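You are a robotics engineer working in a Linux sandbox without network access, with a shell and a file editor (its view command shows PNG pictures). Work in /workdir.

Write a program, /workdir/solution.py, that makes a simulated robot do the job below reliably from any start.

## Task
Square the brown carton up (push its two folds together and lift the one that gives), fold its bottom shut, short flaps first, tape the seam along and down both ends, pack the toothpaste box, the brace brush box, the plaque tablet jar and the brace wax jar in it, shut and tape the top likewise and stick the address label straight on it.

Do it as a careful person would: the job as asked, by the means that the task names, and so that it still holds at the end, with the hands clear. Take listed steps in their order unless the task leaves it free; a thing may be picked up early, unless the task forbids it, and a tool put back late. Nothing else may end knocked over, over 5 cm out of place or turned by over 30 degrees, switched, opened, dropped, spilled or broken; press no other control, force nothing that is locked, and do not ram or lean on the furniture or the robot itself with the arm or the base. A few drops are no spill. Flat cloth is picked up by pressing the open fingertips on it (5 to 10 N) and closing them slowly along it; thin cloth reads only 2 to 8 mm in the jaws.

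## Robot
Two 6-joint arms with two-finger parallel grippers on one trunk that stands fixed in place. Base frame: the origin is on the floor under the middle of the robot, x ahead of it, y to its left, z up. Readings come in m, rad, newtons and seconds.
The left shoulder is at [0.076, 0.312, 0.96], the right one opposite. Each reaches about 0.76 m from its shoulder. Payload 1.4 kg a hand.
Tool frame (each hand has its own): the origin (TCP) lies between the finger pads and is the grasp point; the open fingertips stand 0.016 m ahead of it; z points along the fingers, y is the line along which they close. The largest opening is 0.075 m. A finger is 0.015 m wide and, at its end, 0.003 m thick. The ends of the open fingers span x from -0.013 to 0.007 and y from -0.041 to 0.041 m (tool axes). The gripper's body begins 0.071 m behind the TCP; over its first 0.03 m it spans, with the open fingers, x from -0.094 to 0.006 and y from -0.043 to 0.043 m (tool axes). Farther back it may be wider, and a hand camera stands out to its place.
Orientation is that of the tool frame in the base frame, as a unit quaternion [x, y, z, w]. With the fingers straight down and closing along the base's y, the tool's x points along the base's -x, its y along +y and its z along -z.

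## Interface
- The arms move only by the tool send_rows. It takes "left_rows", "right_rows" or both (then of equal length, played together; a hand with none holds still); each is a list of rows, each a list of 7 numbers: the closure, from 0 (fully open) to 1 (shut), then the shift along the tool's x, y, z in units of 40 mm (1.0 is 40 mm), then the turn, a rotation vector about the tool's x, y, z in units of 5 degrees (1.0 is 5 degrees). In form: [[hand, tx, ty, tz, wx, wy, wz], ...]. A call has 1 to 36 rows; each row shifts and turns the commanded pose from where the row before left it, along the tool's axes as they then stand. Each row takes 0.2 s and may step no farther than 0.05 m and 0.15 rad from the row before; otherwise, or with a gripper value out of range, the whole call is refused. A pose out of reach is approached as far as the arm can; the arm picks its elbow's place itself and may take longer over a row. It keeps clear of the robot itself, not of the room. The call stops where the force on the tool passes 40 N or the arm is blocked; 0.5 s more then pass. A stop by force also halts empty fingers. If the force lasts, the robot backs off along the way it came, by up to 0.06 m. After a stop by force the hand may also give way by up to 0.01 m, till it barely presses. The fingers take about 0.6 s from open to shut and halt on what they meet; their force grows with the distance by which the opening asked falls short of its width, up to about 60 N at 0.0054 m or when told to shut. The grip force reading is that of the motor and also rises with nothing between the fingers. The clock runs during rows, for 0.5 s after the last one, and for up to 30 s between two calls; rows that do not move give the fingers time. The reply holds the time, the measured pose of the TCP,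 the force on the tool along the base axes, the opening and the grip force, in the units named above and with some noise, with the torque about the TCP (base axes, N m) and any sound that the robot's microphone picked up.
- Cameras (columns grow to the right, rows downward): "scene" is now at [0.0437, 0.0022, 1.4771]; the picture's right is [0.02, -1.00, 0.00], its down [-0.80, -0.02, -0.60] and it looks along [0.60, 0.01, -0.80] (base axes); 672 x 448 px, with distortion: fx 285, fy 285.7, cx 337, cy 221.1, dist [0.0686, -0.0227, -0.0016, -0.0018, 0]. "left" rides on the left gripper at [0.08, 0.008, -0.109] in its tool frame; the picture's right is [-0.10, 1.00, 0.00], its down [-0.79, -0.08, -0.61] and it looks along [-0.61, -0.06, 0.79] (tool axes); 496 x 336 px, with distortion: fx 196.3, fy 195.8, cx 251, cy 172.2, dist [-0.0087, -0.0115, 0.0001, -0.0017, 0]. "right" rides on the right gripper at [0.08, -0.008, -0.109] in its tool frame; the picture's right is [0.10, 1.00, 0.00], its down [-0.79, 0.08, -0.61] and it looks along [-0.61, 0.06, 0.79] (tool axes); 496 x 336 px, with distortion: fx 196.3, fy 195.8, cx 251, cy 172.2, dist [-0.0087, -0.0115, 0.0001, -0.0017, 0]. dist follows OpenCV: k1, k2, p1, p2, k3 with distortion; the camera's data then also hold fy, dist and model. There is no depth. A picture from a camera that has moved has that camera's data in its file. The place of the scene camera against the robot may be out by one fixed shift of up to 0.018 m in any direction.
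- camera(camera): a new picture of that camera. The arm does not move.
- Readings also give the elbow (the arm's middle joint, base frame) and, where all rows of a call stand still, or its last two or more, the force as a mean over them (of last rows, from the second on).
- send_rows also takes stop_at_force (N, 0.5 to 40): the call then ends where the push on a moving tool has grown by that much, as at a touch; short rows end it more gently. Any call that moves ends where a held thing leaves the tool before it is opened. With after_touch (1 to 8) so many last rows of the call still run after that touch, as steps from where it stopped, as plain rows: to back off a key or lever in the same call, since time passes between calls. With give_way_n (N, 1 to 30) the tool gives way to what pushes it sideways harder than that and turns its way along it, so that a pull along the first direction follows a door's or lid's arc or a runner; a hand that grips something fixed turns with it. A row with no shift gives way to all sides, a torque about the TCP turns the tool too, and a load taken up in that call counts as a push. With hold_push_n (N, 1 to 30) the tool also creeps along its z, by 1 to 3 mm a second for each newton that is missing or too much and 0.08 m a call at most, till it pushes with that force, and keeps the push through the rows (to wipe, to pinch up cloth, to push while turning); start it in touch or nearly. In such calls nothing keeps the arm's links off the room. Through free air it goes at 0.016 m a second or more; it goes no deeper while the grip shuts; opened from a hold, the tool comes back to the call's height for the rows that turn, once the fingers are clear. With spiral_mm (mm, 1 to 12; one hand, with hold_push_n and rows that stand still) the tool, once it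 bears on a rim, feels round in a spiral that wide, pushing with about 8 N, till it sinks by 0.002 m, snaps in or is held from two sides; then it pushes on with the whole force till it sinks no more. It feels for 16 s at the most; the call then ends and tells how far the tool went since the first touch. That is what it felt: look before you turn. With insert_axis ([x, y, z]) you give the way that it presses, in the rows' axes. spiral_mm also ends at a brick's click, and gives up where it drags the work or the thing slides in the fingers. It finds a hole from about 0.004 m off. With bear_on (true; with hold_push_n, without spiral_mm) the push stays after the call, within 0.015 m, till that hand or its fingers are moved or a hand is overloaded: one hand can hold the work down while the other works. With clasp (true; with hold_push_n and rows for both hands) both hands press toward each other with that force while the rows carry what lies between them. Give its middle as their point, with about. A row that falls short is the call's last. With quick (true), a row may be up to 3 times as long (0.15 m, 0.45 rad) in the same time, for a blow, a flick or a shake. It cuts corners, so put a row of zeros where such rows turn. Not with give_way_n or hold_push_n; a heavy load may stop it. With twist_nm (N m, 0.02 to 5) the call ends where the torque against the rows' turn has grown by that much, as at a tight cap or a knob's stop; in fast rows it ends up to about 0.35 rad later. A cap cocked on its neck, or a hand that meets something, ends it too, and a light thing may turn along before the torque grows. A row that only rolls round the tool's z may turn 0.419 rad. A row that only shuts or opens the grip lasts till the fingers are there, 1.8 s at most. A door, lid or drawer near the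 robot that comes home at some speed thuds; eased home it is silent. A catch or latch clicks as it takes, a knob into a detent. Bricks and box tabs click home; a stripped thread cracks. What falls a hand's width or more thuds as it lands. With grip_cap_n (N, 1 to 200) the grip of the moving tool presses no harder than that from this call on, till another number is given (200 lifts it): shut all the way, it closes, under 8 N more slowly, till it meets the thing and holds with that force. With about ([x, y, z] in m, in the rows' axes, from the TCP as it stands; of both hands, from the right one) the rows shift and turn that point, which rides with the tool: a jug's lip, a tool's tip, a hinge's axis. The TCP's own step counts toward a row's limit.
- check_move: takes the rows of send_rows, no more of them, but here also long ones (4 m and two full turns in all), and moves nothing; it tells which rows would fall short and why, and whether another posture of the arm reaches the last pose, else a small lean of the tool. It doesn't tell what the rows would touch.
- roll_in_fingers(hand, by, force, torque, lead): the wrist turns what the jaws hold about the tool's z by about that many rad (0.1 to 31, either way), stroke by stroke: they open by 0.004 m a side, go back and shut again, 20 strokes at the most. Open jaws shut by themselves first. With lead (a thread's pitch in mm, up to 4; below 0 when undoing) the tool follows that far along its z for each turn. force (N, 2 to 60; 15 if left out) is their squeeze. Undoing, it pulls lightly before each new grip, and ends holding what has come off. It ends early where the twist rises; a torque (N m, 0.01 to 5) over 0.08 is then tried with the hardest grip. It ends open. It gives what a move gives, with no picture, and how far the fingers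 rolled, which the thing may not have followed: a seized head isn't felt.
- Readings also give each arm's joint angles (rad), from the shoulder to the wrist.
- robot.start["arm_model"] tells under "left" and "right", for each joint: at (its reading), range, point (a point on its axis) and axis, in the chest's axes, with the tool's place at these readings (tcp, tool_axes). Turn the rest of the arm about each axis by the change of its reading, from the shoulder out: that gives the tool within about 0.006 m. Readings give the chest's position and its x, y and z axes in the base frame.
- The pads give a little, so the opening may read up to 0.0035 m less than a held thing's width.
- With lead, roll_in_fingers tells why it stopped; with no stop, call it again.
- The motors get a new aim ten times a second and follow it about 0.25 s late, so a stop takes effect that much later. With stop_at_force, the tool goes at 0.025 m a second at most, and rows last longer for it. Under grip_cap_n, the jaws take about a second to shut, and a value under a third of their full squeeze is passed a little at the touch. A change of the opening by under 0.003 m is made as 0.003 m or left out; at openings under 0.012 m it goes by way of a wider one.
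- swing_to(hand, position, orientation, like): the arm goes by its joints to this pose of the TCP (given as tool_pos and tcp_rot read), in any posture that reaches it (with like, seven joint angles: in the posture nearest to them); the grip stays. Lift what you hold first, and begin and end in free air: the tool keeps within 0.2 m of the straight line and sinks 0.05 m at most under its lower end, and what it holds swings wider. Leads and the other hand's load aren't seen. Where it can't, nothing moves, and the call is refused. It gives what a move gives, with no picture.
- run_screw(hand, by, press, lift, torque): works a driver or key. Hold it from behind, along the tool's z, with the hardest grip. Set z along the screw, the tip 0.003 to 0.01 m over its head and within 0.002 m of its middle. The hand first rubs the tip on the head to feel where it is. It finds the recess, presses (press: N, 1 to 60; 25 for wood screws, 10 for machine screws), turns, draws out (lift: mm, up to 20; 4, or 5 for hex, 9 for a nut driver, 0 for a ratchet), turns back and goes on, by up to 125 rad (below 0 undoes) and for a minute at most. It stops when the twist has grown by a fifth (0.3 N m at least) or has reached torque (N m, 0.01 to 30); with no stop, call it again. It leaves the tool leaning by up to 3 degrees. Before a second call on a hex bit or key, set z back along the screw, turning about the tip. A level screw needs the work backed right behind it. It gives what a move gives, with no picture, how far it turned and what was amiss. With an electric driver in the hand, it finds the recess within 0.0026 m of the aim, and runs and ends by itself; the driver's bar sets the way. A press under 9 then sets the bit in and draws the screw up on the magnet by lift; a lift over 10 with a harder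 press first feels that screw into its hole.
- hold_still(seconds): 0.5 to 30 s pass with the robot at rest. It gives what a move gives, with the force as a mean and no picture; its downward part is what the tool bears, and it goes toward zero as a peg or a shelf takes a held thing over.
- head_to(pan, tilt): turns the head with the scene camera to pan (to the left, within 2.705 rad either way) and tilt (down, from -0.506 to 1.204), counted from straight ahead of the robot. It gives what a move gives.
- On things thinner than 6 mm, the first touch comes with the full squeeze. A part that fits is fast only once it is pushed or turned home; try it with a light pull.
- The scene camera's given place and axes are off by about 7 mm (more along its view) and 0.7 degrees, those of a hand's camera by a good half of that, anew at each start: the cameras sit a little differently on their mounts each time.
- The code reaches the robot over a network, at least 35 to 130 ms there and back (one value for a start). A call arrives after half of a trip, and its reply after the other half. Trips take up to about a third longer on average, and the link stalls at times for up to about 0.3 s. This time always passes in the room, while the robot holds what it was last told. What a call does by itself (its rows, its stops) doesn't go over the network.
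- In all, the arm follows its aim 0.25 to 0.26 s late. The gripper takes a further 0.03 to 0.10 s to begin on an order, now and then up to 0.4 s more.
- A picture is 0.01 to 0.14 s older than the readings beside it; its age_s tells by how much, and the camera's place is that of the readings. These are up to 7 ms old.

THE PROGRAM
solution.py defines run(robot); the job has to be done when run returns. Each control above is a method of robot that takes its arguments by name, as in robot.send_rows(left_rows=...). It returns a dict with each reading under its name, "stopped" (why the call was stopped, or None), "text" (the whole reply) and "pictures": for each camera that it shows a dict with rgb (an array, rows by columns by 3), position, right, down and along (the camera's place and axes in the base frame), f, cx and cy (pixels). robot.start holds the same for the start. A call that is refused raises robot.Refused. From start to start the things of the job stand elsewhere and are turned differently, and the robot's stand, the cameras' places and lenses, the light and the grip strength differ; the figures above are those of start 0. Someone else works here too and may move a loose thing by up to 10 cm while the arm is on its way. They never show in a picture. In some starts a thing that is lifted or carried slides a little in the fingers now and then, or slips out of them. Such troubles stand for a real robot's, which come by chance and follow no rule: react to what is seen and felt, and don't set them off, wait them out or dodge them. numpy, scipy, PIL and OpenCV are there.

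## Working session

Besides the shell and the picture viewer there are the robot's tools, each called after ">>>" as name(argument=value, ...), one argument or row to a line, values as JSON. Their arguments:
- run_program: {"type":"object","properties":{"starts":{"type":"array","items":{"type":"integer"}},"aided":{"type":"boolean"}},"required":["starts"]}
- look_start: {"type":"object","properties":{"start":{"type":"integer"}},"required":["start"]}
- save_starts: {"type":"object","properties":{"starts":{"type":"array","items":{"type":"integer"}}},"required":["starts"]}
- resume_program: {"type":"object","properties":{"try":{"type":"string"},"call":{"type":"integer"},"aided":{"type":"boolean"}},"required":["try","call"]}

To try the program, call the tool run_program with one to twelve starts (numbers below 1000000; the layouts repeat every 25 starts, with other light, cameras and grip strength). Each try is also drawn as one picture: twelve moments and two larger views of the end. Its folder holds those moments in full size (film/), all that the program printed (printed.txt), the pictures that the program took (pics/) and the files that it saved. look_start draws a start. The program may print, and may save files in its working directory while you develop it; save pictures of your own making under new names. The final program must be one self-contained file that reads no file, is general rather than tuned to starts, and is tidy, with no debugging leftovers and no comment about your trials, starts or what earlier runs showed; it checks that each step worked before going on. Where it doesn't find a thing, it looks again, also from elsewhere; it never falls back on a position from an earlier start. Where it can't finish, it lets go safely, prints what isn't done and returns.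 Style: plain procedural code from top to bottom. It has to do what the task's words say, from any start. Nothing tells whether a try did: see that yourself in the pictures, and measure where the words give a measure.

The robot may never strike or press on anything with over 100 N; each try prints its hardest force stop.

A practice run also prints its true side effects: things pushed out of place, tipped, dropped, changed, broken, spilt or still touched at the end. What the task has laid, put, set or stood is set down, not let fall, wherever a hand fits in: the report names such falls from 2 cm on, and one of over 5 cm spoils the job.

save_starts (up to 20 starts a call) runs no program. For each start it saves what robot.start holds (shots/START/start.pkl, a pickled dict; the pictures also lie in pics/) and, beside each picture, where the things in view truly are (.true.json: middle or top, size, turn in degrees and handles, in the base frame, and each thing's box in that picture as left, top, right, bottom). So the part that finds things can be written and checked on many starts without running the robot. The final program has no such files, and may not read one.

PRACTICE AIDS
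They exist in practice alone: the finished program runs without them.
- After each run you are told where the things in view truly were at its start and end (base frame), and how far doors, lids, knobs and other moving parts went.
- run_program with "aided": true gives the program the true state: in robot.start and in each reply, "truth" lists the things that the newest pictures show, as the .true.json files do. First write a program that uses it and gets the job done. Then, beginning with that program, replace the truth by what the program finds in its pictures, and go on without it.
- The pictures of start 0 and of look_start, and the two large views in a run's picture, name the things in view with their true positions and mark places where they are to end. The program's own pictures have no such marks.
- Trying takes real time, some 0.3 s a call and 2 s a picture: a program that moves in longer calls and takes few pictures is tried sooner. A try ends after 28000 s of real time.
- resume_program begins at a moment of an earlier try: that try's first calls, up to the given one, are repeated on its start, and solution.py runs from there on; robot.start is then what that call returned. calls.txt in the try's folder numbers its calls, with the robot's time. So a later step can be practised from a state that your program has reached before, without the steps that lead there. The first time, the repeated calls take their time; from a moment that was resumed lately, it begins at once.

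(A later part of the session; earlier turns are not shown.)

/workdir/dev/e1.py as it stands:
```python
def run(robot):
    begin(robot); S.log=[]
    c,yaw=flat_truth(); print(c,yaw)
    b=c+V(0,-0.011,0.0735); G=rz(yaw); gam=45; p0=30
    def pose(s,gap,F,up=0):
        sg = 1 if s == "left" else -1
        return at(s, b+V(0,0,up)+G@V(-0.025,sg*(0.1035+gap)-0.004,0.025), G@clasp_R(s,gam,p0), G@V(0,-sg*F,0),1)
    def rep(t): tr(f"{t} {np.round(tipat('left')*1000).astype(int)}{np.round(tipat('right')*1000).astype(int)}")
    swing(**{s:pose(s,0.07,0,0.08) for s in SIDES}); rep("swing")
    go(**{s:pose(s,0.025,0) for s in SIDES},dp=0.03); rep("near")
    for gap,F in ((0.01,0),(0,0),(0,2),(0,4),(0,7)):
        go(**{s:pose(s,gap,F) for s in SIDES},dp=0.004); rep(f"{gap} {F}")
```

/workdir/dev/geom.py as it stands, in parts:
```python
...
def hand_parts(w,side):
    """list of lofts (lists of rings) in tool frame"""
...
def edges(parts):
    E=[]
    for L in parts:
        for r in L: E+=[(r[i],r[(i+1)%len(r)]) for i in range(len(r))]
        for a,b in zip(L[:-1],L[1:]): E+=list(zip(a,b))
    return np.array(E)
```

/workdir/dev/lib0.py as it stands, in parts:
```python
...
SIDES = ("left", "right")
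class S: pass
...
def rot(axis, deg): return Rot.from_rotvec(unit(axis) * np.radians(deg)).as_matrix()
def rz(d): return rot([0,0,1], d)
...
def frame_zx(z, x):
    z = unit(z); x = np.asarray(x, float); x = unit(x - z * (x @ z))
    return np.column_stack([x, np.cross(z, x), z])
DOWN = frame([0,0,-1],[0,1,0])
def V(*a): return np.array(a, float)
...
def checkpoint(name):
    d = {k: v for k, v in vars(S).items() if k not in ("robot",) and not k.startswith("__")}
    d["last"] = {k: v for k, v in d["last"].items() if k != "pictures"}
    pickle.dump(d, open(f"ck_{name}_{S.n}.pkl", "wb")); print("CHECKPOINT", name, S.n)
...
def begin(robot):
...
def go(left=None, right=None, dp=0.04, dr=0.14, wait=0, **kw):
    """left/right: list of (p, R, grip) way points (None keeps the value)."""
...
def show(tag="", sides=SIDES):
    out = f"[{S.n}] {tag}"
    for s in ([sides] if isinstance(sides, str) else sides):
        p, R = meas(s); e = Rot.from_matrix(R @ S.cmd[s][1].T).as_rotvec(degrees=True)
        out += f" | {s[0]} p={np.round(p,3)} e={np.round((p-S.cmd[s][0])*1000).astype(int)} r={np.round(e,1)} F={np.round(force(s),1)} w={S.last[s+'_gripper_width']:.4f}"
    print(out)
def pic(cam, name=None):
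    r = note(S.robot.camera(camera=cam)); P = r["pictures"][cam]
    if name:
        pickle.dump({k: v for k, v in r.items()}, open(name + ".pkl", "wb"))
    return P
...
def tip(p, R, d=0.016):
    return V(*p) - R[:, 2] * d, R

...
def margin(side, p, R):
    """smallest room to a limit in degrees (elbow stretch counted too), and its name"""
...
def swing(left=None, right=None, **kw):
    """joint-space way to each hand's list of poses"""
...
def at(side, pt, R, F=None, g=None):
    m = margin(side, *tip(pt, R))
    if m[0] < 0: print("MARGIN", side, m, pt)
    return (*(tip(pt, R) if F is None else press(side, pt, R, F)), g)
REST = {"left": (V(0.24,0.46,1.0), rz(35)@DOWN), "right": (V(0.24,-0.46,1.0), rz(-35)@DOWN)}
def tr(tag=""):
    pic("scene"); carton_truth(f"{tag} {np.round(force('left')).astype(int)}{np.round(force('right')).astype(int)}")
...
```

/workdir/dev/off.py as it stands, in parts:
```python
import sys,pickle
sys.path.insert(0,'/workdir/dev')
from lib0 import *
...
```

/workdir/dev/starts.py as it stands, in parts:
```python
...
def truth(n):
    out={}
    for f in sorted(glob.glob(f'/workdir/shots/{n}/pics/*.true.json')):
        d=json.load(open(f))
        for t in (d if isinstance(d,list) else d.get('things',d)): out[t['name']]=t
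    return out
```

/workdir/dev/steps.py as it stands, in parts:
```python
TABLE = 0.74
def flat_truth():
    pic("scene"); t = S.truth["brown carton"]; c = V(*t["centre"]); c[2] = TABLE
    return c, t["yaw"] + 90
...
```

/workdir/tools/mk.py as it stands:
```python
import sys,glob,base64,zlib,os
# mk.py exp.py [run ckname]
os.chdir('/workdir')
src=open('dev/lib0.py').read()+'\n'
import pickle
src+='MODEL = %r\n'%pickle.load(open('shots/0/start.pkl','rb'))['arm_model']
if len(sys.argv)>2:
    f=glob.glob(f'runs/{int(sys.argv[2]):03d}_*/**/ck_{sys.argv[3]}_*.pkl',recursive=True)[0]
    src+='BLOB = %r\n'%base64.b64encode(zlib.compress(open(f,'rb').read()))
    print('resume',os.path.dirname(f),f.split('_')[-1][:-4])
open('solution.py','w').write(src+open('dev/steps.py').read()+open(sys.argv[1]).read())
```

>>> resume_program(
  try="runs/030_start1",
  call=38,
  aided=true,
)

```text
start 1: the program ran to its end; ended at 63 s after 15 calls; force stops 0; side effects: pk carton right is still touched; pk carton left is still touched; picture: runs/032_start1/film.png
truly, at the start (base frame, m): brown carton middle [0.454, 0.01, 0.742], turned -90.0 degrees; toothpaste box middle [0.559, 0.249, 0.759], turned -91.0 degrees; brown carton inside top [0.409, 0.01, 0.813], turned -90.0 degrees; brace brush box middle [0.476, 0.251, 0.755], turned -91.0 degrees; plaque tablet jar middle [0.382, 0.292, 0.764], turned -91.0 degrees; brace wax jar middle [0.381, 0.214, 0.76], turned -91.0 degrees; address label middle [0.452, -0.475, 0.815], turned -99.0 degrees; folded teal t-shirt middle [0.444, 0.482, 0.792], turned -90.0 degrees; folded teal t-shirt middle [0.445, 0.483, 0.771], turned -89.0 degrees; label feeder middle [0.483, -0.479, 0.777], turned -99.0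 degrees; folded teal t-shirt middle [0.449, 0.476, 0.75], turned -91.0 degrees; red tape gun middle [0.463, -0.299, 0.769], turned 2.0 degrees; brown carton back bottom flap middle [0.368, -0.13, 0.751], turned to 0.0 degrees (shut 90.0, open 0.0); white goods tray middle [0.461, 0.251, 0.745], turned -91.0 degrees; brown carton back wall middle [0.454, -0.13, 0.751], turned to 178.0 degrees (shut 90.0, open 0.0)
truly, at the end (base frame, m): brown carton middle [0.416, 0.029, 0.773], turned -95.0 degrees; toothpaste box middle [0.559, 0.249, 0.759], turned -91.0 degrees; brown carton inside top [0.373, 0.055, 0.841], turned -95.0 degrees; brace brush box middle [0.476, 0.251, 0.755], turned -91.0 degrees; plaque tablet jar middle [0.382, 0.292, 0.764], turned -91.0 degrees; brace wax jar middle [0.381, 0.214, 0.76], turned -91.0 degrees; address label middle [0.452, -0.475, 0.815], turned -99.0 degrees; brown carton left wall middle [0.422, 0.101, 0.809], turned to 50.2 degrees (shut 90.0, open 0.0); brown carton right wall middle [0.406, -0.092, 0.872], turned to 50.2 degrees (shut 90.0, open 0.0); brown carton left bottom flap middle [0.339, 0.107, 0.809], turned to 1.4 degrees (shut 90.0, open 0.0); brown carton right bottom flap middle [0.323, -0.085, 0.872], turned to -0.0 degrees (shut 90.0, open 0.0); brown carton back wall middle [0.412, -0.02, 0.908], turned to 129.8 degrees (shut 90.0, open 0.0); brown carton left top flap middle [0.504, 0.094, 0.809], turned to 0.0 degrees (shut 90.0, open 0.0); brown carton front bottom flap middle [0.33, 0.036, 0.774], turned to 0.4 degrees (shut 90.0, open 0.0); brown carton back bottom flap middle [0.325, -0.013, 0.908], turned to 0.0 degrees (shut 90.0, open 0.0); brown carton right top flap middle [0.488, -0.099,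 0.872], turned to -0.0 degrees (shut 90.0, open 0.0)
truly, parts that move: brown carton back bottom flap turns from 90 (shut) to 0 (open) degrees: 0 at the start, 0 to 0 on the way, 0 at the end; brown carton back wall turns from 90 (shut) to 0 (open) degrees: 178 at the start, 99.3 to 178 on the way, 129.8 at the end; brown carton right wall turns from 90 (shut) to 0 (open) degrees: 80.7 at the start, 50.2 to 80.7 on the way, 50.2 at the end; brown carton right bottom flap turns from 90 (shut) to 0 (open) degrees: -0 at the start, -0 to -0 on the way, -0 at the end; brown carton right top flap turns from 90 (shut) to 0 (open) degrees: -0 at the start, -0 to -0 on the way, -0 at the end; brown carton back top flap turns from 90 (shut) to 0 (open) degrees: 0 at the start, 0 to 0 on the way, 0 at the end; brown carton left wall turns from 90 (shut) to 0 (open) degrees: 80.7 at the start, 50.2 to 80.7 on the way, 50.2 at the end; brown carton left bottom flap turns from 90 (shut) to 0 (open) degrees: 1.4 at the start, 1.4 to 1.4 on the way, 1.4 at the end
[0.42  0.025 0.74 ] -2.0
[41] swing [401 186 917][ 388 -162  917] [0 1 0][1 0 1] LW=81 RW=81 |  [0.42, 0.025, 0.742] yaw -92.0 tilt 0
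[43] near [398 140 840][ 389 -117  840] [-2  0  2][0 0 2] LW=81 RW=81 |  [0.42, 0.025, 0.742] yaw -92.0 tilt 0
[45] 0.01 0 [398 125 839][ 390 -102  839] [1 1 1][ 0 -1  0] LW=81 RW=81 |  [0.42, 0.025, 0.742] yaw -92.0 tilt 0
[47] 0 0 [402 119 839][393 -97 836] [0 2 0][ 1 -3  1] LW=79 RW=79 |  [0.42, 0.025, 0.742] yaw -92.0 tilt 0
[49] 0 2 [402 117 841][390 -93 834] [1 3 1][ 1 -3 -1] LW=75 RW=75 |  [0.415, 0.023, 0.749] yaw -95.0 tilt 4
[51] 0 4 [394 109 842][385 -87 838] [0 0 1][-1 -2 -1] LW=60 RW=60 |  [0.415, 0.026, 0.765] yaw -95.0 tilt 13
[53] 0 7 [387 102 845][379 -79 842] [0 1 0][ 0 -1 -2] LW=50 RW=50 |  [0.416, 0.029, 0.773] yaw -95.0 tilt 19
```

```bash
cd /workdir
cat > tmp/s1.py <<'E'
import sys; sys.path.insert(0,'dev')
from off import *
def pinchR(side,al,bend=0):
    s=1 if side=="left" else -1; a=np.radians(al)
    return rot([0,1,0],bend)@frame_zx(V(np.cos(a),-s*np.sin(a),0),V(np.sin(a),s*np.cos(a),0))
for side in SIDES:
  s=1 if side=="left" else -1
  for al in (35,45,55,65):
   for bend in (0,15):
    for yaw2 in (0,40):
      out=[]
      for b0 in (V(0.39,-0.04,0.8135),V(0.39,0.03,0.8135),V(0.46,0.1,0.8135),V(0.46,0.0,0.8135)):
        b1=V(max(b0[0],0.42),b0[1]-0.02,0.86); ms=[]
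        for f in np.linspace(0,1,7):
            B=rz(yaw2*f)@rot([0,1,0],90*f); c=b0+(b1-b0)*f; c[2]=0.74+0.12*np.sin(f*np.pi/2)+0.0735*np.cos(f*np.pi/2)+0.02*np.sin(np.pi*f)
            R=B@pinchR(side,al,bend); m=margin(side,*tip(c+B@V(-0.09,s*0.03,0.0715),R)); ms.append((m[0],m[1],f))
            if f==0:
                m=margin(side,*tip(c+B@V(-0.09,s*0.03,0.0715)-R[:,2]*0.055,R)); ms.append((m[0],m[1],-1))
        m=min(ms); out.append(f"{m[0]:4.0f} {m[1]:4s} {m[2]:4.1f}")
      print(side,al,bend,yaw2,'|'.join(out))
E
python3 tmp/s1.py
```

```text
left 35 0 0  -38 J4   -1.0| -71 J4   -1.0| -91 J4   -1.0| -45 J4   -1.0
left 35 0 40  -38 J4   -1.0| -71 J4   -1.0| -91 J4   -1.0| -45 J4   -1.0
left 35 15 0  -59 J3    1.0| -38 J3    1.0| -61 J3    1.0| -81 J3    1.0
left 35 15 40   -5 body  0.0|  -8 J3   -1.0| -30 J4   -1.0|  -5 body  0.0
left 45 0 0  -51 J4   -1.0| -93 J4   -1.0| -89 J4   -1.0| -53 J4   -1.0
left 45 0 40  -51 J4   -1.0| -93 J4   -1.0| -89 J4   -1.0| -53 J4   -1.0
left 45 15 0  -31 J3    1.0| -56 J4   -1.0| -46 J3    1.0| -57 J3    1.0
left 45 15 40  -10 body  0.0| -56 J4   -1.0| -37 J4   -1.0| -10 J4   -1.0
left 55 0 0  -62 J4   -1.0|-103 J4   -1.0| -73 J4   -1.0| -54 J4   -1.0
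left 55 0 40  -62 J4   -1.0|-103 J4   -1.0| -73 J4   -1.0| -54 J4   -1.0
left 55 15 0  -26 J4   -1.0|-103 J4   -1.0| -30 J3    1.0| -31 J3    1.0
left 55 15 40  -26 J4   -1.0|-103 J4   -1.0| -20 J4   -1.0| -18 J4   -1.0
left 65 0 0  -65 J4   -1.0| -95 J4   -1.0| -54 J4   -1.0| -48 J4   -1.0
left 65 0 40  -65 J4   -1.0| -95 J4   -1.0| -54 J4   -1.0| -48 J4   -1.0
left 65 15 0  -38 J4   -1.0| -78 J4   -1.0| -14 J3    1.0| -19 J4   -1.0
left 65 15 40  -38 J4   -1.0| -78 J4   -1.0| -13 J4    0.0| -19 J4   -1.0
right 35 0 0  -78 J4   -1.0| -41 J4   -1.0| -50 J3    1.0| -45 J4   -1.0
right 35 0 40  -78 J4   -1.0| -86 J3    1.0|-149 J3    1.0|-109 J3    1.0
right 35 15 0  -28 J3    1.0| -43 J3    1.0|-100 J3    1.0| -71 J3    1.0
right 35 15 40 -113 J3    1.0|-140 J3    1.0|-206 J3    1.0|-162 J3    1.0
right 45 0 0 -100 J4   -1.0| -55 J4   -1.0| -23 J3    1.0| -53 J4   -1.0
right 45 0 40 -100 J4   -1.0| -92 J3    1.0|-153 J3    1.0|-118 J3    1.0
right 45 15 0  -90 J4   -1.0| -19 J3    1.0| -72 J3    1.0| -51 J3    1.0
right 45 15 40 -117 J3    1.0|-141 J3    1.0|-205 J3    1.0|-166 J3    1.0
right 55 0 0 -163 J2   -1.0| -67 J4   -1.0| -27 J4   -1.0| -54 J4   -1.0
right 55 0 40 -163 J2   -1.0|-100 J3    1.0|-158 J3    1.0|-128 J3    1.0
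right 55 15 0 -125 J4   -1.0| -31 J4   -1.0| -41 J3    1.0| -29 J3    1.0
right 55 15 40 -125 J4   -1.0|-142 J3    1.0|-204 J3    1.0|-169 J3    1.0
right 65 0 0  -98 J4   -1.0| -70 J4   -1.0| -28 J4   -1.0| -48 J4   -1.0
right 65 0 40  -98 J4   -1.0|-110 J3    1.0|-167 J3    1.0|-140 J3    1.0
right 65 15 0  -83 J4   -1.0| -42 J4   -1.0|  -7 J4   -1.0| -19 J4   -1.0
right 65 15 40 -124 J3    1.0|-144 J3    1.0|-204 J3    1.0|-172 J3    1.0
```

```bash
cd /workdir; cat > tmp/s1.py <<'E'
import sys; sys.path.insert(0,'dev')
from off import *
def pinchR(side,al,bend=0):
    s=1 if side=="left" else -1; a=np.radians(al)
    return rot([0,1,0],bend)@frame_zx(V(np.cos(a),-s*np.sin(a),0),V(np.sin(a),s*np.cos(a),0))
side="left"; s=1
B0=(V(0.39,-0.04,0.8135),V(0.39,0.03,0.8135),V(0.46,0.1,0.8135),V(0.46,0.0,0.8135))
print("start")
for al in (20,35,50,65):
   for bend in (20,30,40,50):
      out=[]
      for b0 in B0:
        R=pinchR(side,al,bend); e=b0+V(-0.1,s*0.03,0.0715)
        m=min(margin(side,*tip(e,R)),margin(side,*tip(e-R[:,2]*0.04,R))); out.append(f"{m[0]:4.0f} {m[1]:4s}")
      print(al,bend,'|'.join(out))
print("end")
for al in (20,35,50,65):
   for yaw2 in (0,40):
      out=[]
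      for b0 in B0:
        B=rz(yaw2)@rot([0,1,0],90); c=V(b0[0]+0.01,b0[1]-0.02,0.88)
        m=margin(side,*tip(c+B@V(-0.1,s*0.03,0.0715),B@pinchR(side,al,5))); out.append(f"{m[0]:4.0f} {m[1]:4s}")
      print(al,yaw2,'|'.join(out))
E
python3 tmp/s1.py
```

```text
start
20 20   14 body|  12 J3  |  -1 J3  |  10 body
20 30   26 body|  18 J3  |   7 J3  |  26 J3  
20 40   33 body|  25 J3  |  17 J3  |  34 J3  
20 50   39 body|  31 J3  |  27 J3  |  42 J3  
35 20    5 body|  -4 J3  |  -9 J3  |   3 body
35 30   16 J3  |   2 J3  |  -1 J3  |  13 J3  
35 40   22 J3  |  10 J3  |   9 J3  |  21 J3  
35 50   29 J3  |  18 J3  |  20 J3  |  30 J3  
50 20   -3 body| -25 J4  |  -9 J3  |  -1 body
50 30    4 J3  |  -8 J3  |  -2 J3  |   6 J3  
50 40    9 J3  |   0 J3  |   7 J3  |  13 J3  
50 50   16 J3  |   8 J3  |  17 J3  |  21 J3  
65 20  -22 J4  | -56 J4  |  -3 J4  |  -8 J4  
65 30   -1 J3  | -11 J3  |   6 J3  |   6 body
65 40    2 J3  |  -5 J3  |  12 J3  |  11 J3  
65 50    7 J3  |   2 J3  |  18 J3  |  17 J3  
end
20 0  -64 J3  | -34 J3  | -69 J3  |-100 J3  
20 40   12 J4  |  18 J4  |   4 J4  | -27 J3  
35 0  -24 J3  |   2 J4  | -48 J3  | -68 J3  
35 40   42 J4  |  42 J4  |  33 J4  |  34 J4  
50 0   27 J4  |  23 J4  | -26 J3  | -33 J3  
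50 40   69 J4  |  64 J5  |  55 J5  |  63 J4  
65 0   30 J5  |  26 J5  |   2 J4  |  18 J3  
65 40   53 J3  |  47 J3  |  46 J5  |  59 J5  
```

```bash
cd /workdir; python3 - <<'E'
s=open('dev/steps.py').read()
s+='''def pinchR(al, bend=0):
    a = np.radians(al)
    return rot([0,1,0], bend) @ frame_zx(V(np.cos(a), -np.sin(a), 0), V(np.sin(a), np.cos(a), 0))
def walls(*keys):
    pic("scene")
    for t in S.last["truth"]:
        if t["name"].startswith("brown") and (not keys or any(k in t["name"] for k in keys)): print("  ", t["name"][13:], t.get("centre", t.get("top")), t.get("now"), t.get("yaw"), t.get("tilt"))
def stand_up(roof, yaw, b2, yaw2, al=35, bend=30):
    """roof: centre of the wall on top; b2: foot centre after"""
    G = rz(yaw); P = V(-0.095, 0.01, 0); p0 = roof + G @ P; R0 = G @ pinchR(al, bend)
    swing(left=at("left", p0 + G @ V(-0.05, 0.02, 0.06), R0, g=0.25))
    go(left=[at("left", p0 + G @ V(-0.04, 0.015, -0.005), R0), at("left", p0 + V(0,0,-0.005), R0)], dp=0.015); tr("in")
    go(left=at("left", p0 + V(0.004,0,0.025), R0, g=1), dp=0.004, grip_cap_n=20); tr("pinched"); show("", "left")
    c0 = roof - V(0,0,0.0715)
    def pose(f, up=0.012, over=0):
        a = np.pi/2*f; B = rz(yaw + (yaw2-yaw)*f); c = c0 + (b2 - c0)*f; c[2] = TABLE + 0.1205*np.sin(a) + 0.0735*np.cos(a) + up
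        return at("left", c + B @ rot([0,1,0], 90*f) @ (P + V(0,0,0.0715)), B @ pinchR(al, max(bend, 90*f + over)))
    go(left=[pose(f) for f in (0.1,0.2,0.33,0.5)], dp=0.015, dr=0.1); tr("half")
    go(left=[pose(f, 0.02, 8) for f in (0.65,0.8,1)], dp=0.015, dr=0.1); tr("hang"); walls("wall")
    S.robot.hold_still(seconds=8); tr("8 s"); walls("wall")
    go(left=pose(1, -0.002), dp=0.005, dr=0.04); tr("down")
    p, R = S.cmd["left"]; go(left=(p, R, 0.3), wait=4); go(left=(p - R[:,2]*0.07, R), dp=0.02); tr("free")
'''
open('dev/steps.py','w').write(s)
open('dev/e1.py','w').write('''def run(robot):
    begin(robot); S.log=[]
    swing(right=REST["right"])
    c,yaw=flat_truth(); roof=V(*S.truth["brown carton back wall"]["centre"])
    stand_up(roof,yaw,V(0.43,-0.01,TABLE),40); checkpoint("c")
    swing(**REST); walls()
''')
E
python3 tools/mk.py dev/e1.py 30 b
```

```text
resume runs/030_start1 38
```

>>> resume_program(
  try="runs/030_start1",
  call=38,
  aided=true,
)

```text
start 1: the program ran to its end; ended at 86 s after 22 calls; force stops 0; side effects: none; picture: runs/033_start1/film.png
truly, at the start (base frame, m): brown carton middle [0.454, 0.01, 0.742], turned -90.0 degrees; toothpaste box middle [0.559, 0.249, 0.759], turned -91.0 degrees; brown carton inside top [0.409, 0.01, 0.813], turned -90.0 degrees; brace brush box middle [0.476, 0.251, 0.755], turned -91.0 degrees; plaque tablet jar middle [0.382, 0.292, 0.764], turned -91.0 degrees; brace wax jar middle [0.381, 0.214, 0.76], turned -91.0 degrees; address label middle [0.452, -0.475, 0.815], turned -99.0 degrees; folded teal t-shirt middle [0.444, 0.482, 0.792], turned -90.0 degrees; folded teal t-shirt middle [0.445, 0.483, 0.771], turned -89.0 degrees; label feeder middle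 [0.483, -0.479, 0.777], turned -99.0 degrees; folded teal t-shirt middle [0.449, 0.476, 0.75], turned -91.0 degrees; red tape gun middle [0.463, -0.299, 0.769], turned 2.0 degrees; brown carton back bottom flap middle [0.368, -0.13, 0.751], turned to 0.0 degrees (shut 90.0, open 0.0); white goods tray middle [0.461, 0.251, 0.745], turned -91.0 degrees; brown carton back wall middle [0.454, -0.13, 0.751], turned to 178.0 degrees (shut 90.0, open 0.0)
truly, at the end (base frame, m): brown carton middle [0.359, -0.038, 0.861], turned -50.0 degrees; toothpaste box middle [0.559, 0.249, 0.759], turned -91.0 degrees; brown carton inside top [0.414, 0.008, 0.906], turned -50.0 degrees; brace brush box middle [0.476, 0.251, 0.755], turned -91.0 degrees; plaque tablet jar middle [0.382, 0.292, 0.764], turned -91.0 degrees; brace wax jar middle [0.381, 0.214, 0.76], turned -91.0 degrees; address label middle [0.452, -0.475, 0.815], turned -99.0 degrees; folded teal t-shirt middle [0.444, 0.482, 0.792], turned -90.0 degrees; folded teal t-shirt middle [0.445, 0.483, 0.771], turned -89.0 degrees; folded teal t-shirt middle [0.449, 0.476, 0.75], turned -91.0 degrees; label feeder middle [0.483, -0.479, 0.777], turned -99.0 degrees; red tape gun middle [0.463, -0.295, 0.769], turned 1.0 degrees; white goods tray middle [0.461, 0.251, 0.745], turned -91.0 degrees; brown carton left bottom flap middle [0.358, 0.072, 0.944], turned to 1.4 degrees (shut 90.0, open 0.0); brown carton left wall middle [0.358, 0.073, 0.861], turned to 76.7 degrees (shut 90.0, open 0.0); brown carton front bottom flap middle [0.36, -0.038, 0.948], turned to 0.4 degrees (shut 90.0, open 0.0)
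truly, parts that move: brown carton back bottom flap turns from 90 (shut) to 0 (open) degrees: 0 at the start, -1.6 to 2 on the way, 0.8 at the end; brown carton back wall turns from 90 (shut) to 0 (open) degrees: 178 at the start, 99.3 to 178 on the way, 103.3 at the end; brown carton right wall turns from 90 (shut) to 0 (open) degrees: 80.7 at the start, 76.7 to 80.7 on the way, 76.7 at the end; brown carton right bottom flap turns from 90 (shut) to 0 (open) degrees: -0 at the start, -0 to -0 on the way, -0 at the end; brown carton right top flap turns from 90 (shut) to 0 (open) degrees: -0 at the start, -0 to -0 on the way, -0 at the end; brown carton back top flap turns from 90 (shut) to 0 (open) degrees: 0 at the start, 0 to 1.1 on the way, 1.1 at the end; brown carton left bottom flap turns from 90 (shut) to 0 (open) degrees: 1.4 at the start, 1.4 to 1.4 on the way, 1.4 at the end; brown carton left wall turns from 90 (shut) to 0 (open) degrees: 80.7 at the start, 76.7 to 80.7 on the way, 76.7 at the end
[43] in [0 0 0][1 0 1] LW=81 RW=81 |  [0.42, 0.025, 0.742] yaw -92.0 tilt 0
[45] pinched [ 0  0 -1][0 0 0] LW=80 RW=80 |  [0.421, 0.025, 0.748] yaw -92.0 tilt 3
[45]  | l p=[0.316 0.027 0.911] e=[-3  2 -4] r=[ 0.5  0.5 -0.2] F=[ 0.2 -0.3 -0.6] w=0.0251
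[47] half [-1  1 -2][1 1 0] BBF=-2 LW=77 RW=77 |  [0.376, 0.014, 0.825] yaw -75.0 tilt 43
[49] hang [0 1 0][1 0 0] BBF=-2 LW=77 RW=77 |  [0.359, -0.039, 0.881] yaw -50.0 tilt 95
   back wall [0.486, 0.028, 0.87] 103.3 None None
   left wall [0.357, 0.072, 0.874] 76.7 None None
   right wall [0.488, -0.083, 0.877] 76.7 None None
[52] 8 s [0 1 0][1 0 0] BBF=-2 LW=77 RW=77 |  [0.36, -0.038, 0.881] yaw -49.0 tilt 94
   back wall [0.487, 0.028, 0.87] 103.3 None None
   left wall [0.357, 0.072, 0.874] 76.7 None None
   right wall [0.489, -0.083, 0.877] 76.7 None None
[55] down [-1  1  4][0 1 0] BBF=2 LW=77 RW=77 |  [0.363, -0.036, 0.866] yaw -50.0 tilt 92
[58] free [-1 -1 -1][ 0  0 -1] LW=77 RW=77 |  [0.359, -0.038, 0.861] yaw -50.0 tilt 90
CHECKPOINT c 58
    [0.359, -0.038, 0.861] None -50.0 90
   inside [0.414, 0.008, 0.906] None -50.0 None
   left bottom flap [0.358, 0.072, 0.944] 1.4 None None
   left wall [0.358, 0.073, 0.861] 76.7 None None
   front bottom flap [0.36, -0.038, 0.948] 0.4 None None
```

```bash
cd /workdir
cat > tmp/s1.py <<'E'
import sys; sys.path.insert(0,'dev')
from off import *
import itertools
def flap_pts(c,out,half,zc):
    # out: unit outward normal
    return [c+out*(half+0.02)+V(0,0,zc+0.055)]+[c+out*(half-0.055*np.sin(a))+V(0,0,zc+0.055*np.cos(a)) for a in np.radians([45,90,135])]
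for yaw in (20,40):
 for name,side,az,half in (("shortL","left",90,0.1),("shortR","right",270,0.1),("longN","right",180,0.07),("longF","left",0,0.07),("longN","left",180,0.07),("longF","right",0,0.07)):
  res=[]
  for ln,sd,roll in itertools.product((0,15,30,45),(-30,-15,0,15,30),(-90,0,90,180)):
    out=rz(yaw+az)@V(1,0,0); R=rz(yaw+az+180)@rot([1,0,0],sd)@rot([0,1,0],-ln)@DOWN@rz(roll)
    m=min(margin(side,*tip(p,R)) for c in (V(0.41,-0.04,0),V(0.41,0.04,0),V(0.48,0.08,0),V(0.48,0,0)) for zc in (0.841,0.911) for p in flap_pts(c,out,half,zc)[:4 if "short" in name else 3])
    res.append((round(m[0]),m[1],ln,sd,roll))
  res.sort(reverse=True); print(yaw,name,side,res[:6], "sd0:",[r for r in res if r[3]==0][:2])
E
python3 tmp/s1.py
```

```text
20 shortL left [(44, 'J4', 15, 30, 0), (44, 'J3', 30, 15, 0), (39, 'body', 30, 15, -90), (38, 'J4', 45, 0, 0), (37, 'J3', 45, 15, -90), (36, 'J4', 45, 0, -90)] sd0: [(38, 'J4', 45, 0, 0), (36, 'J4', 45, 0, -90)]
20 shortR right [(35, 'J6', 0, -30, 0), (31, 'J3', 30, -30, 90), (30, 'J3', 15, -30, 90), (28, 'J6', 15, -30, 0), (27, 'J6', 45, -30, 180), (23, 'J6', 30, -30, 180)] sd0: [(-41, 'J3', 45, 0, 180), (-46, 'J3', 30, 0, 180)]
20 longN right [(43, 'J3', 30, 15, -90), (39, 'body', 30, 30, 0), (36, 'body', 30, 15, 0), (36, 'J3', 30, 30, -90), (34, 'J4', 30, 0, -90), (33, 'body', 45, 0, -90)] sd0: [(34, 'J4', 30, 0, -90), (33, 'body', 45, 0, -90)]
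20 longF left [(-23, 'J6', 0, 30, 0), (-30, 'J6', 0, 30, 90), (-30, 'J6', 0, 15, 90), (-31, 'J3', 0, 15, 0), (-34, 'J6', 15, 30, 0), (-34, 'J3', 15, 30, 90)] sd0: [(-76, 'J3', 0, 0, 90), (-79, 'J3', 0, 0, 0)]
20 longN left [(43, 'body', 15, -30, 0), (42, 'body', 15, -30, 90), (36, 'body', 30, -30, 90), (35, 'J4', 0, -30, 0), (32, 'J4', 0, -30, 90), (31, 'body', 30, -30, 0)] sd0: [(7, 'J4', 45, 0, 0), (3, 'J4', 30, 0, 0)]
20 longF right [(-97, 'J3', 0, -30, 0), (-117, 'J3', 0, -15, 0), (-126, 'J3', 0, -30, -90), (-139, 'J3', 0, 0, 0), (-144, 'J3', 0, -15, -90), (-151, 'J3', 0, -30, 90)] sd0: [(-139, 'J3', 0, 0, 0), (-165, 'J3', 0, 0, -90)]
40 shortL left [(42, 'J3', 30, 15, 0), (40, 'body', 30, 0, -90), (40, 'J4', 30, 0, 0), (35, 'body', 30, 30, 0), (33, 'J3', 45, -15, -90), (32, 'body', 45, -30, 0)] sd0: [(40, 'body', 30, 0, -90), (40, 'J4', 30, 0, 0)]
40 shortR right [(22, 'J3', 0, -30, 180), (14, 'J6', 0, -30, 0), (5, 'J6', 15, -30, 0), (-7, 'J6', 30, -30, 0), (-11, 'J3', 15, -30, 180), (-23, 'J3', 0, -30, 90)] sd0: [(-68, 'J3', 0, 0, -90), (-80, 'J3', 15, 0, -90)]
40 longN right [(34, 'J3', 30, 30, 0), (32, 'J3', 30, 15, 0), (30, 'J6', 30, 30, -90), (30, 'J6', 30, 15, -90), (30, 'J6', 30, -15, 90), (30, 'J6', 30, -30, 90)] sd0: [(30, 'J3', 30, 0, 0), (29, 'J6', 30, 0, 90)]
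40 longF left [(26, 'J3', 0, 30, 180), (8, 'J3', 0, 30, -90), (-1, 'J6', 0, 30, 0), (-1, 'J6', 0, 15, 0), (-11, 'J6', 15, 30, 0), (-21, 'J3', 15, 30, 180)] sd0: [(-54, 'J6', 0, 0, 90), (-67, 'J3', 0, 0, 0)]
40 longN left [(36, 'J4', 0, -30, 90), (33, 'J4', 15, -30, 90), (28, 'J6', 0, -30, 0), (25, 'J4', 30, -30, 90), (23, 'J6', 30, -30, 180), (22, 'J6', 15, -30, 0)] sd0: [(-39, 'J3', 15, 0, 180), (-41, 'J3', 30, 0, 0)]
40 longF right [(-140, 'J3', 0, -15, 0), (-140, 'J3', 0, -30, 0), (-142, 'J3', 0, 0, 0), (-144, 'J3', 0, 15, 0), (-148, 'J3', 0, 30, 0), (-180, 'J3', 0, -15, -90)] sd0: [(-142, 'J3', 0, 0, 0), (-182, 'J3', 0, 0, -90)]
```

```bash
cd /workdir; cat > dev/coll.py <<'E'
import sys; sys.path.insert(0,'/workdir/dev')
from off import *
from geom import hand_parts, edges
import functools
@functools.lru_cache(None)
def cloud(w,side):
    E=edges(hand_parts(w,side)); P=[]
    for a,b in E:
        n=int(np.linalg.norm(b-a)/0.006)+1; P+= [a+(b-a)*k/n for k in range(n+1)]
    return np.unique(np.round(P,4),axis=0)
def panels(c,yaw,zc,ang):
    """ang: fold angles dict L,R,N,F ; panel=(origin,e1,e2,half1,len2)"""
    out={}
    for k,az,half,w in (("L",90,0.1,0.067),("R",270,0.1,0.067),("N",180,0.07,0.098),("F",0,0.07,0.098)):
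        o=rz(yaw+az)@V(1,0,0); t=rz(90)@o; h=V(c[0],c[1],zc)+o*half; a=np.radians(ang.get(k,0))
        out[k]=(h,t,-o*np.sin(a)+V(0,0,np.cos(a)),w,0.07); out["w"+k]=(h,t,V(0,0,-1),w+0.003,zc-0.74)
    return out
def dist(P,pan):
    h,t,e,w,l=pan; d=P-h; a=np.clip(d@t,-w,w); b=np.clip(d@e,0,l)
    return np.linalg.norm(d-np.outer(a,t)-np.outer(b,e),axis=1)
def world(side,pt,R,w=0.0):
    C=cloud(w,side); p,_=tip(pt,R); return p+C@R.T, C
def clearance(side,pt,R,pans,active=(),w=0.0,near=0.03):
    P,C=world(side,pt,R,w); best=(1,"")
    for k,pan in pans.items():
        Q=P[C[:,2]<0.016-near] if k in active else P
        best=min(best,(dist(Q,pan).min(),k))
    return best
E
cat > tmp/s1.py <<'E'
import sys; sys.path.insert(0,'dev')
from coll import *
import itertools
CS=(V(0.41,-0.04,0),V(0.41,0.04,0),V(0.48,0.08,0),V(0.48,0,0))
for yaw in (30,40):
 for key,side,az in (("L","left",90),("R","right",270)):
  res=[]
  for ln,sd,roll,v in itertools.product((0,10,20,30,45),(-40,-30,-20,-10,0,10,20),(-90,-45,0,45,90,135,180,-135),(0,0.025,0.05)):
    out=rz(yaw+az)@V(1,0,0); R=rz(yaw+az+180)@rot([1,0,0],sd)@rot([0,1,0],-ln)@DOWN@rz(roll)
    pt=lambda c,zc,a: c+rz(yaw)@V(v,0,0)+out*(0.1-0.05*np.sin(np.radians(a))+0.005*np.cos(np.radians(a)))+V(0,0,zc+0.05*np.cos(np.radians(a))+0.005*np.sin(np.radians(a)))
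    m=min(margin(side,*tip(pt(c,0.911,a),R)) for c in CS for a in (0,135))
    if m[0]<3: continue
    m=min(m,min(margin(side,*tip(pt(c,0.841,a),R)) for c in CS for a in (0,135)))
    cl=min(clearance(side,pt(CS[0],0.911,a),R,panels(CS[0],yaw,0.911,{key:a}),(key,"w"+key)) for a in (0,90,135))
    res.append((round(min(m[0],cl[0]*1000)),round(m[0]),m[1],round(cl[0]*1000),cl[1],ln,sd,roll,v))
  res.sort(reverse=True); print(yaw,key,side,*res[:5],sep="\n  ")
E
time python3 tmp/s1.py
```

```text
30
  L
  left
  (14, 17, 'J4', 14, 'F', 10, 10, 0, 0.025)
  (13, 25, 'J4', 13, 'L', 20, 0, 0, 0)
  (11, 32, 'J4', 11, 'L', 20, 10, 0, 0.025)
  (11, 11, 'J4', 12, 'L', 0, 20, 0, 0.025)
  (10, 26, 'J4', 10, 'N', 10, 20, 0, 0.025)
30
  R
  right
  (11, 12, 'J3', 11, 'R', 10, -30, 0, 0.05)
  (7, 7, 'J3', 11, 'R', 0, -30, 0, 0.05)
  (6, 25, 'J3', 6, 'R', 10, -40, 45, 0.05)
  (6, 12, 'J3', 6, 'R', 0, -30, 90, 0)
  (6, 11, 'J3', 6, 'R', 20, -30, 0, 0.05)
40
  L
  left
  (14, 17, 'J4', 14, 'F', 10, 10, 0, 0.025)
  (13, 28, 'J4', 13, 'L', 20, 0, 0, 0)
  (12, 12, 'J4', 18, 'L', 10, 0, 0, 0)
  (11, 32, 'J4', 11, 'L', 20, 10, 0, 0.025)
  (10, 21, 'J4', 10, 'N', 10, 20, 0, 0.025)
40
  R
  right
  (5, 5, 'J3', 6, 'R', 10, -40, 45, 0.05)
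  (2, 16, 'J6', 2, 'N', 0, -30, 0, 0.025)
  (1, 37, 'J3', 1, 'N', 0, -40, 135, 0)
  (1, 34, 'J3', 1, 'N', 0, -40, 90, 0)
  (1, 30, 'J3', 1, 'N', 10, -40, 135, 0)
real	0m6.535s
user	0m6.384s
sys	0m0.112s
```

```bash
cd /workdir; cat >> dev/steps.py <<'E'
def box_truth():
    pic("scene"); t = S.truth["brown carton inside"]; f = S.truth["brown carton"]
    yaw = f["yaw"] + 90
    if "brown carton left wall" in [x["name"] for x in S.last["truth"]]:
        c = V(*S.truth["brown carton left wall"]["centre"]) - rz(yaw) @ V(0, 0.1, 0)
    else: c = V(*t["top"])
    c[2] = TABLE
    return c, yaw
def stroke_R(yaw, az, ln, sd, roll): return rz(yaw + az + 180) @ rot([1,0,0], sd) @ rot([0,1,0], -ln) @ DOWN @ rz(roll)
def flap_pt(c, yaw, az, half, zc, a, side=0, r=0.05, off=0.005):
    a = np.radians(a); out = rz(yaw + az) @ V(1,0,0); n = out*np.cos(a) + V(0,0,np.sin(a)); e = -out*np.sin(a) + V(0,0,np.cos(a))
    return V(c[0], c[1], zc) + out*half + rz(yaw + az) @ V(0, side, 0) + e*r + n*off, n
E
cat > dev/e1.py <<'E'
def run(robot):
    begin(robot); S.log=[]
    swing(**REST)
    c,yaw=box_truth(); print(c,yaw); zc=0.911
    cfg={"left":(90,stroke_R(yaw,90,20,10,0),-0.025),"right":(270,stroke_R(yaw,270,0,-30,0),0.035)}
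    def pose(s,a,F=0,off=0.005,up=0):
        az,R,sd=cfg[s]; p,n=flap_pt(c,yaw,az,0.1,zc,a,sd,0.05,off); return at(s,p+V(0,0,up),R,-n*F,1)
    swing(**{s:pose(s,0,0,0.05,0.07) for s in SIDES})
    go(**{s:pose(s,0,0,0.03) for s in SIDES},dp=0.02); tr("near")
    go(**{s:pose(s,0,0,0.008) for s in SIDES},dp=0.005); tr("touch")
    a0=0
    for a in (15,30,60,90,115,135):
        go(**{s:[pose(s,x,1+min(x,50)/30) for x in np.linspace(a0,a,4)[1:]] for s in SIDES},dp=0.008); tr(f"{a}"); a0=a
    go(**{s:[pose(s,x,0) for x in (120,105,90,75)]+[pose(s,75,0,0.04,0.06)] for s in SIDES},dp=0.012); tr("free")
    checkpoint("d")
    swing(**REST); walls()
E
python3 tools/mk.py dev/e1.py 33 c
```

```text
resume runs/033_start1 58
```

>>> resume_program(
  try="runs/033_start1",
  call=58,
  aided=true,
)

```text
start 1: the program crashed; ended at 105 s after 18 calls; force stops 0; side effects: pk carton left bottom is still touched; pk carton right bottom is still touched; picture: runs/034_start1/film.png
truly, at the start (base frame, m): brown carton middle [0.454, 0.01, 0.742], turned -90.0 degrees; toothpaste box middle [0.559, 0.249, 0.759], turned -91.0 degrees; brown carton inside top [0.409, 0.01, 0.813], turned -90.0 degrees; brace brush box middle [0.476, 0.251, 0.755], turned -91.0 degrees; plaque tablet jar middle [0.382, 0.292, 0.764], turned -91.0 degrees; brace wax jar middle [0.381, 0.214, 0.76], turned -91.0 degrees; address label middle [0.452, -0.475, 0.815], turned -99.0 degrees; folded teal t-shirt middle [0.444, 0.482, 0.792], turned -90.0 degrees; folded teal t-shirt middle [0.445, 0.483, 0.771], turned -89.0 degrees; label feeder middle [0.483, -0.479, 0.777], turned -99.0 degrees; folded teal t-shirt middle [0.449, 0.476, 0.75], turned -91.0 degrees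; red tape gun middle [0.463, -0.299, 0.769], turned 2.0 degrees; brown carton back bottom flap middle [0.368, -0.13, 0.751], turned to 0.0 degrees (shut 90.0, open 0.0); white goods tray middle [0.461, 0.251, 0.745], turned -91.0 degrees; brown carton back wall middle [0.454, -0.13, 0.751], turned to 178.0 degrees (shut 90.0, open 0.0)
truly, at the end (base frame, m): brown carton middle [0.354, -0.028, 0.861], turned -51.0 degrees; toothpaste box middle [0.559, 0.249, 0.759], turned -91.0 degrees; brown carton inside top [0.41, 0.017, 0.906], turned -51.0 degrees; brace brush box middle [0.476, 0.251, 0.755], turned -91.0 degrees; plaque tablet jar middle [0.382, 0.292, 0.764], turned -91.0 degrees; brace wax jar middle [0.381, 0.214, 0.76], turned -91.0 degrees; address label middle [0.452, -0.475, 0.815], turned -99.0 degrees; brown carton left bottom flap middle [0.361, 0.072, 0.941], turned to 23.6 degrees (shut 90.0, open 0.0); brown carton right bottom flap middle [0.474, -0.061, 0.941], turned to 24.5 degrees (shut 90.0, open 0.0); brown carton back bottom flap middle [0.483, 0.039, 0.948], turned to -2.6 degrees (shut 90.0, open 0.0); brown carton left wall middle [0.354, 0.085, 0.861], turned to 78.1 degrees (shut 90.0, open 0.0); brown carton right wall middle [0.481, -0.074, 0.861], turned to 78.1 degrees (shut 90.0, open 0.0); brown carton front bottom flap middle [0.353, -0.029, 0.948], turned to -2.4 degrees (shut 90.0, open 0.0); brown carton back wall middle [0.481, 0.038, 0.861], turned to 101.9 degrees (shut 90.0, open 0.0); brown carton left top flap middle [0.354, 0.085, 0.779], turned to 0.0 degrees (shut 90.0, open 0.0); brown carton right top flap middle [0.481, -0.074, 0.779], turned to 0.0 degrees (shut 90.0, open 0.0)
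truly, parts that move: brown carton back bottom flap turns from 90 (shut) to 0 (open) degrees: 0 at the start, -2.8 to 2 on the way, -2.6 at the end; brown carton back wall turns from 90 (shut) to 0 (open) degrees: 178 at the start, 99.3 to 178 on the way, 101.9 at the end; brown carton right wall turns from 90 (shut) to 0 (open) degrees: 80.7 at the start, 76.7 to 80.7 on the way, 78.1 at the end; brown carton right bottom flap turns from 90 (shut) to 0 (open) degrees: -0 at the start, -0 to 27.5 on the way, 24.5 at the end; brown carton right top flap turns from 90 (shut) to 0 (open) degrees: -0 at the start, -0 to -0 on the way, 0 at the end; brown carton back top flap turns from 90 (shut) to 0 (open) degrees: 0 at the start, 0 to 1.1 on the way, 1.1 at the end; brown carton left bottom flap turns from 90 (shut) to 0 (open) degrees: 1.4 at the start, 1.4 to 23.6 on the way, 23.6 at the end; brown carton left wall turns from 90 (shut) to 0 (open) degrees: 80.7 at the start, 76.7 to 80.7 on the way, 78.1 at the end
[ 0.422 -0.004  0.74 ] 40.0
[63] near [0 1 0][ 0 -1  0] LW=77 RW=77 |  [0.36, -0.037, 0.861] yaw -50.0 tilt 90
[65] touch [-1  1  0][ 3 -1  2] LBF=4 LW=77 RBF=5 RW=77 |  [0.353, -0.03, 0.861] yaw -49.0 tilt 90
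[67] 15 [-2  4  0][ 2 -4  0] LBF=13 LW=77 RBF=14 RW=77 |  [0.352, -0.028, 0.861] yaw -51.0 tilt 90
[69] 30 [-6  3  2][ 1 -3  2] BBF=-2 FBF=-2 LBF=23 LW=79 RBF=23 RW=79 |  [0.351, -0.029, 0.861] yaw -52.0 tilt 90
   TXT: left hand out of reach, approached as far as the arm can: row 1 (row 1: the arm would meet the other arm; short by 0.004 m and 0.0 rad)
[71] 60 [-3  2  2][ 3 -3  3] BBF=-3 FBF=-2 LBF=23 LW=79 RBF=28 RW=79 |  [0.351, -0.029, 0.861] yaw -53.0 tilt 90
STOPPED stopped in row 1 (left hand): the arm was blocked (hand on something outside); the commanded pose is now the measured one
   TXT: stops so far: 1 / stopped in row 1 (left hand): the arm was blocked (hand on something outside); the commanded pose is now the measured one
[73] 90 [-1  1  2][ 0 -1  1] FBF=-2 LBF=16 LW=78 RBF=19 RW=78 |  [0.352, -0.028, 0.861] yaw -51.0 tilt 90
   TXT: left hand out of reach, approached as far as the arm can: row 3 (row 3: the arm would meet the other arm; short by 0.004 m and 0.0 rad) / stops so far: 1
[75] 115 [-3  2  4][ 2 -1  4] BBF=-3 FBF=-2 LBF=22 LW=78 RBF=24 RW=78 |  [0.354, -0.028, 0.861] yaw -51.0 tilt 90
   TXT: left hand out of reach, approached as far as the arm can: row 1 (row 1: the arm would meet the other arm; short by 0.006 m and 0.0 rad) / stops so far: 1
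too many out of reach
```

```bash
cd /workdir
cat >> dev/coll.py <<'E'
from scipy.spatial import cKDTree
def hh(A,B): return cKDTree(A[::2]).query(B[::2])[0].min()
def stroke_R(yaw, az, ln, sd, roll): return rz(yaw + az + 180) @ rot([1,0,0], sd) @ rot([0,1,0], -ln) @ DOWN @ rz(roll)
def flap_pt(c, yaw, az, half, zc, a, side=0, r=0.05, off=0.005):
    a = np.radians(a); out = rz(yaw + az) @ V(1,0,0); n = out*np.cos(a) + V(0,0,np.sin(a)); e = -out*np.sin(a) + V(0,0,np.cos(a))
    return V(c[0], c[1], zc) + out*half + rz(yaw + az) @ V(0, side, 0) + e*r + n*off
E
cat > tmp/s1.py <<'E'
import sys; sys.path.insert(0,'dev')
from coll import *
import itertools
CS=(V(0.41,-0.05,0),V(0.41,0.0,0),V(0.47,0.03,0),V(0.47,-0.03,0))
for yaw in (0,15,30):
 best={}
 for key,side,az in (("L","left",90),("R","right",270)):
  res=[]; s=1 if side=="left" else -1
  for ln,sd,roll,v in itertools.product((0,10,20,30,40),(-10,0,10,20,30,40),(-90,-60,-30,0,30,60,90,180),(-0.025,0,0.025,0.045)):
    R=stroke_R(yaw,az,ln,s*sd,s*roll); pt=lambda c,zc,a: flap_pt(c,yaw,az,0.1,zc,a,-s*v)
    m=min(margin(side,*tip(pt(c,0.911,a),R)) for c in CS for a in (0,135))
    if m[0]<5: continue
    m=min(m,min(margin(side,*tip(pt(c,0.841,a),R)) for c in CS for a in (0,135)))
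    cl=min(clearance(side,pt(CS[0],0.911,a),R,panels(CS[0],yaw,0.911,{key:a}),(key,"w"+key),near=0.05) for a in (0,90,135))
    sc=min(m[0],cl[0]*1000)
    if sc>4: res.append((round(sc),(round(m[0]),m[1],round(cl[0]*1000),cl[1],ln,sd,roll,v),[world(side,pt(CS[0],0.911,a),R)[0] for a in (55,90)]))
  res.sort(key=lambda r:-r[0]); best[side]=res[:40]
 out=[]
 for a in best["left"]:
  for b in best["right"]:
    both=hh(a[2][1],b[2][1])*1000; stag=min(hh(a[2][0],b[2][1]),hh(a[2][1],b[2][0]))*1000
    out.append((round(min(a[0],b[0],both/2)),round(both),round(stag),a[1],b[1]))
 out.sort(reverse=True); print(yaw,*out[:4],sep="\n  ")
E
time python3 tmp/s1.py
```

```text
0
  (15, 38, 54, (15, 'J4', 16, 'F', 10, 10, -90, -0.025), (15, 'J4', 16, 'F', 10, 10, -90, -0.025))
  (12, 33, 40, (13, 'J4', 12, 'L', 30, 0, 0, 0), (15, 'J4', 16, 'F', 10, 10, -90, -0.025))
  (12, 31, 40, (15, 'J4', 16, 'F', 10, 10, -90, -0.025), (13, 'J4', 12, 'R', 30, 0, 0, 0))
  (12, 23, 35, (18, 'J4', 12, 'F', 0, 20, -90, 0), (15, 'J4', 16, 'F', 10, 10, -90, -0.025))
15
  (12, 27, 27, (20, 'J4', 16, 'F', 10, 10, -90, -0.025), (22, 'J6', 12, 'R', 20, 20, 180, 0.025))
  (12, 23, 35, (20, 'J4', 16, 'F', 10, 10, -90, -0.025), (15, 'J4', 12, 'F', 0, 20, -90, 0))
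  (11, 80, 82, (20, 'J4', 16, 'F', 10, 10, -90, -0.025), (11, 'J4', 13, 'R', 40, 10, 180, 0))
  (11, 67, 66, (17, 'J4', 12, 'F', 0, 20, -90, 0), (11, 'J4', 13, 'R', 40, 10, 180, 0))
30
  (11, 23, 35, (22, 'J4', 16, 'F', 10, 10, -90, -0.025), (34, 'J4', 12, 'N', 0, 30, -90, 0))
  (9, 54, 67, (30, 'body', 9, 'L', 20, 10, -90, -0.025), (32, 'J4', 9, 'N', 10, 30, -90, 0))
  (9, 39, 51, (30, 'body', 9, 'L', 20, 10, -90, -0.025), (34, 'J4', 12, 'N', 0, 30, -90, 0))
  (9, 39, 51, (22, 'J4', 16, 'F', 10, 10, -90, -0.025), (32, 'J4', 9, 'N', 10, 30, -90, 0))
real	0m19.027s
user	0m19.058s
sys	0m0.076s
```

```bash
cd /workdir; python3 - <<'E'
s=open('dev/e1.py').read()
s=s.replace('cfg={"left":(90,stroke_R(yaw,90,20,10,0),-0.025),"right":(270,stroke_R(yaw,270,0,-30,0),0.035)}','cfg={"left":(90,stroke_R(yaw,90,20,10,-90),0.02),"right":(270,stroke_R(yaw,270,10,-30,90),0.0)}')
s=s.replace("1+min(x,50)/30","2.5+min(x,50)/30")
open('dev/e1.py','w').write(s)
E
python3 tools/mk.py dev/e1.py 33 c
```

```text
resume runs/033_start1 58
```

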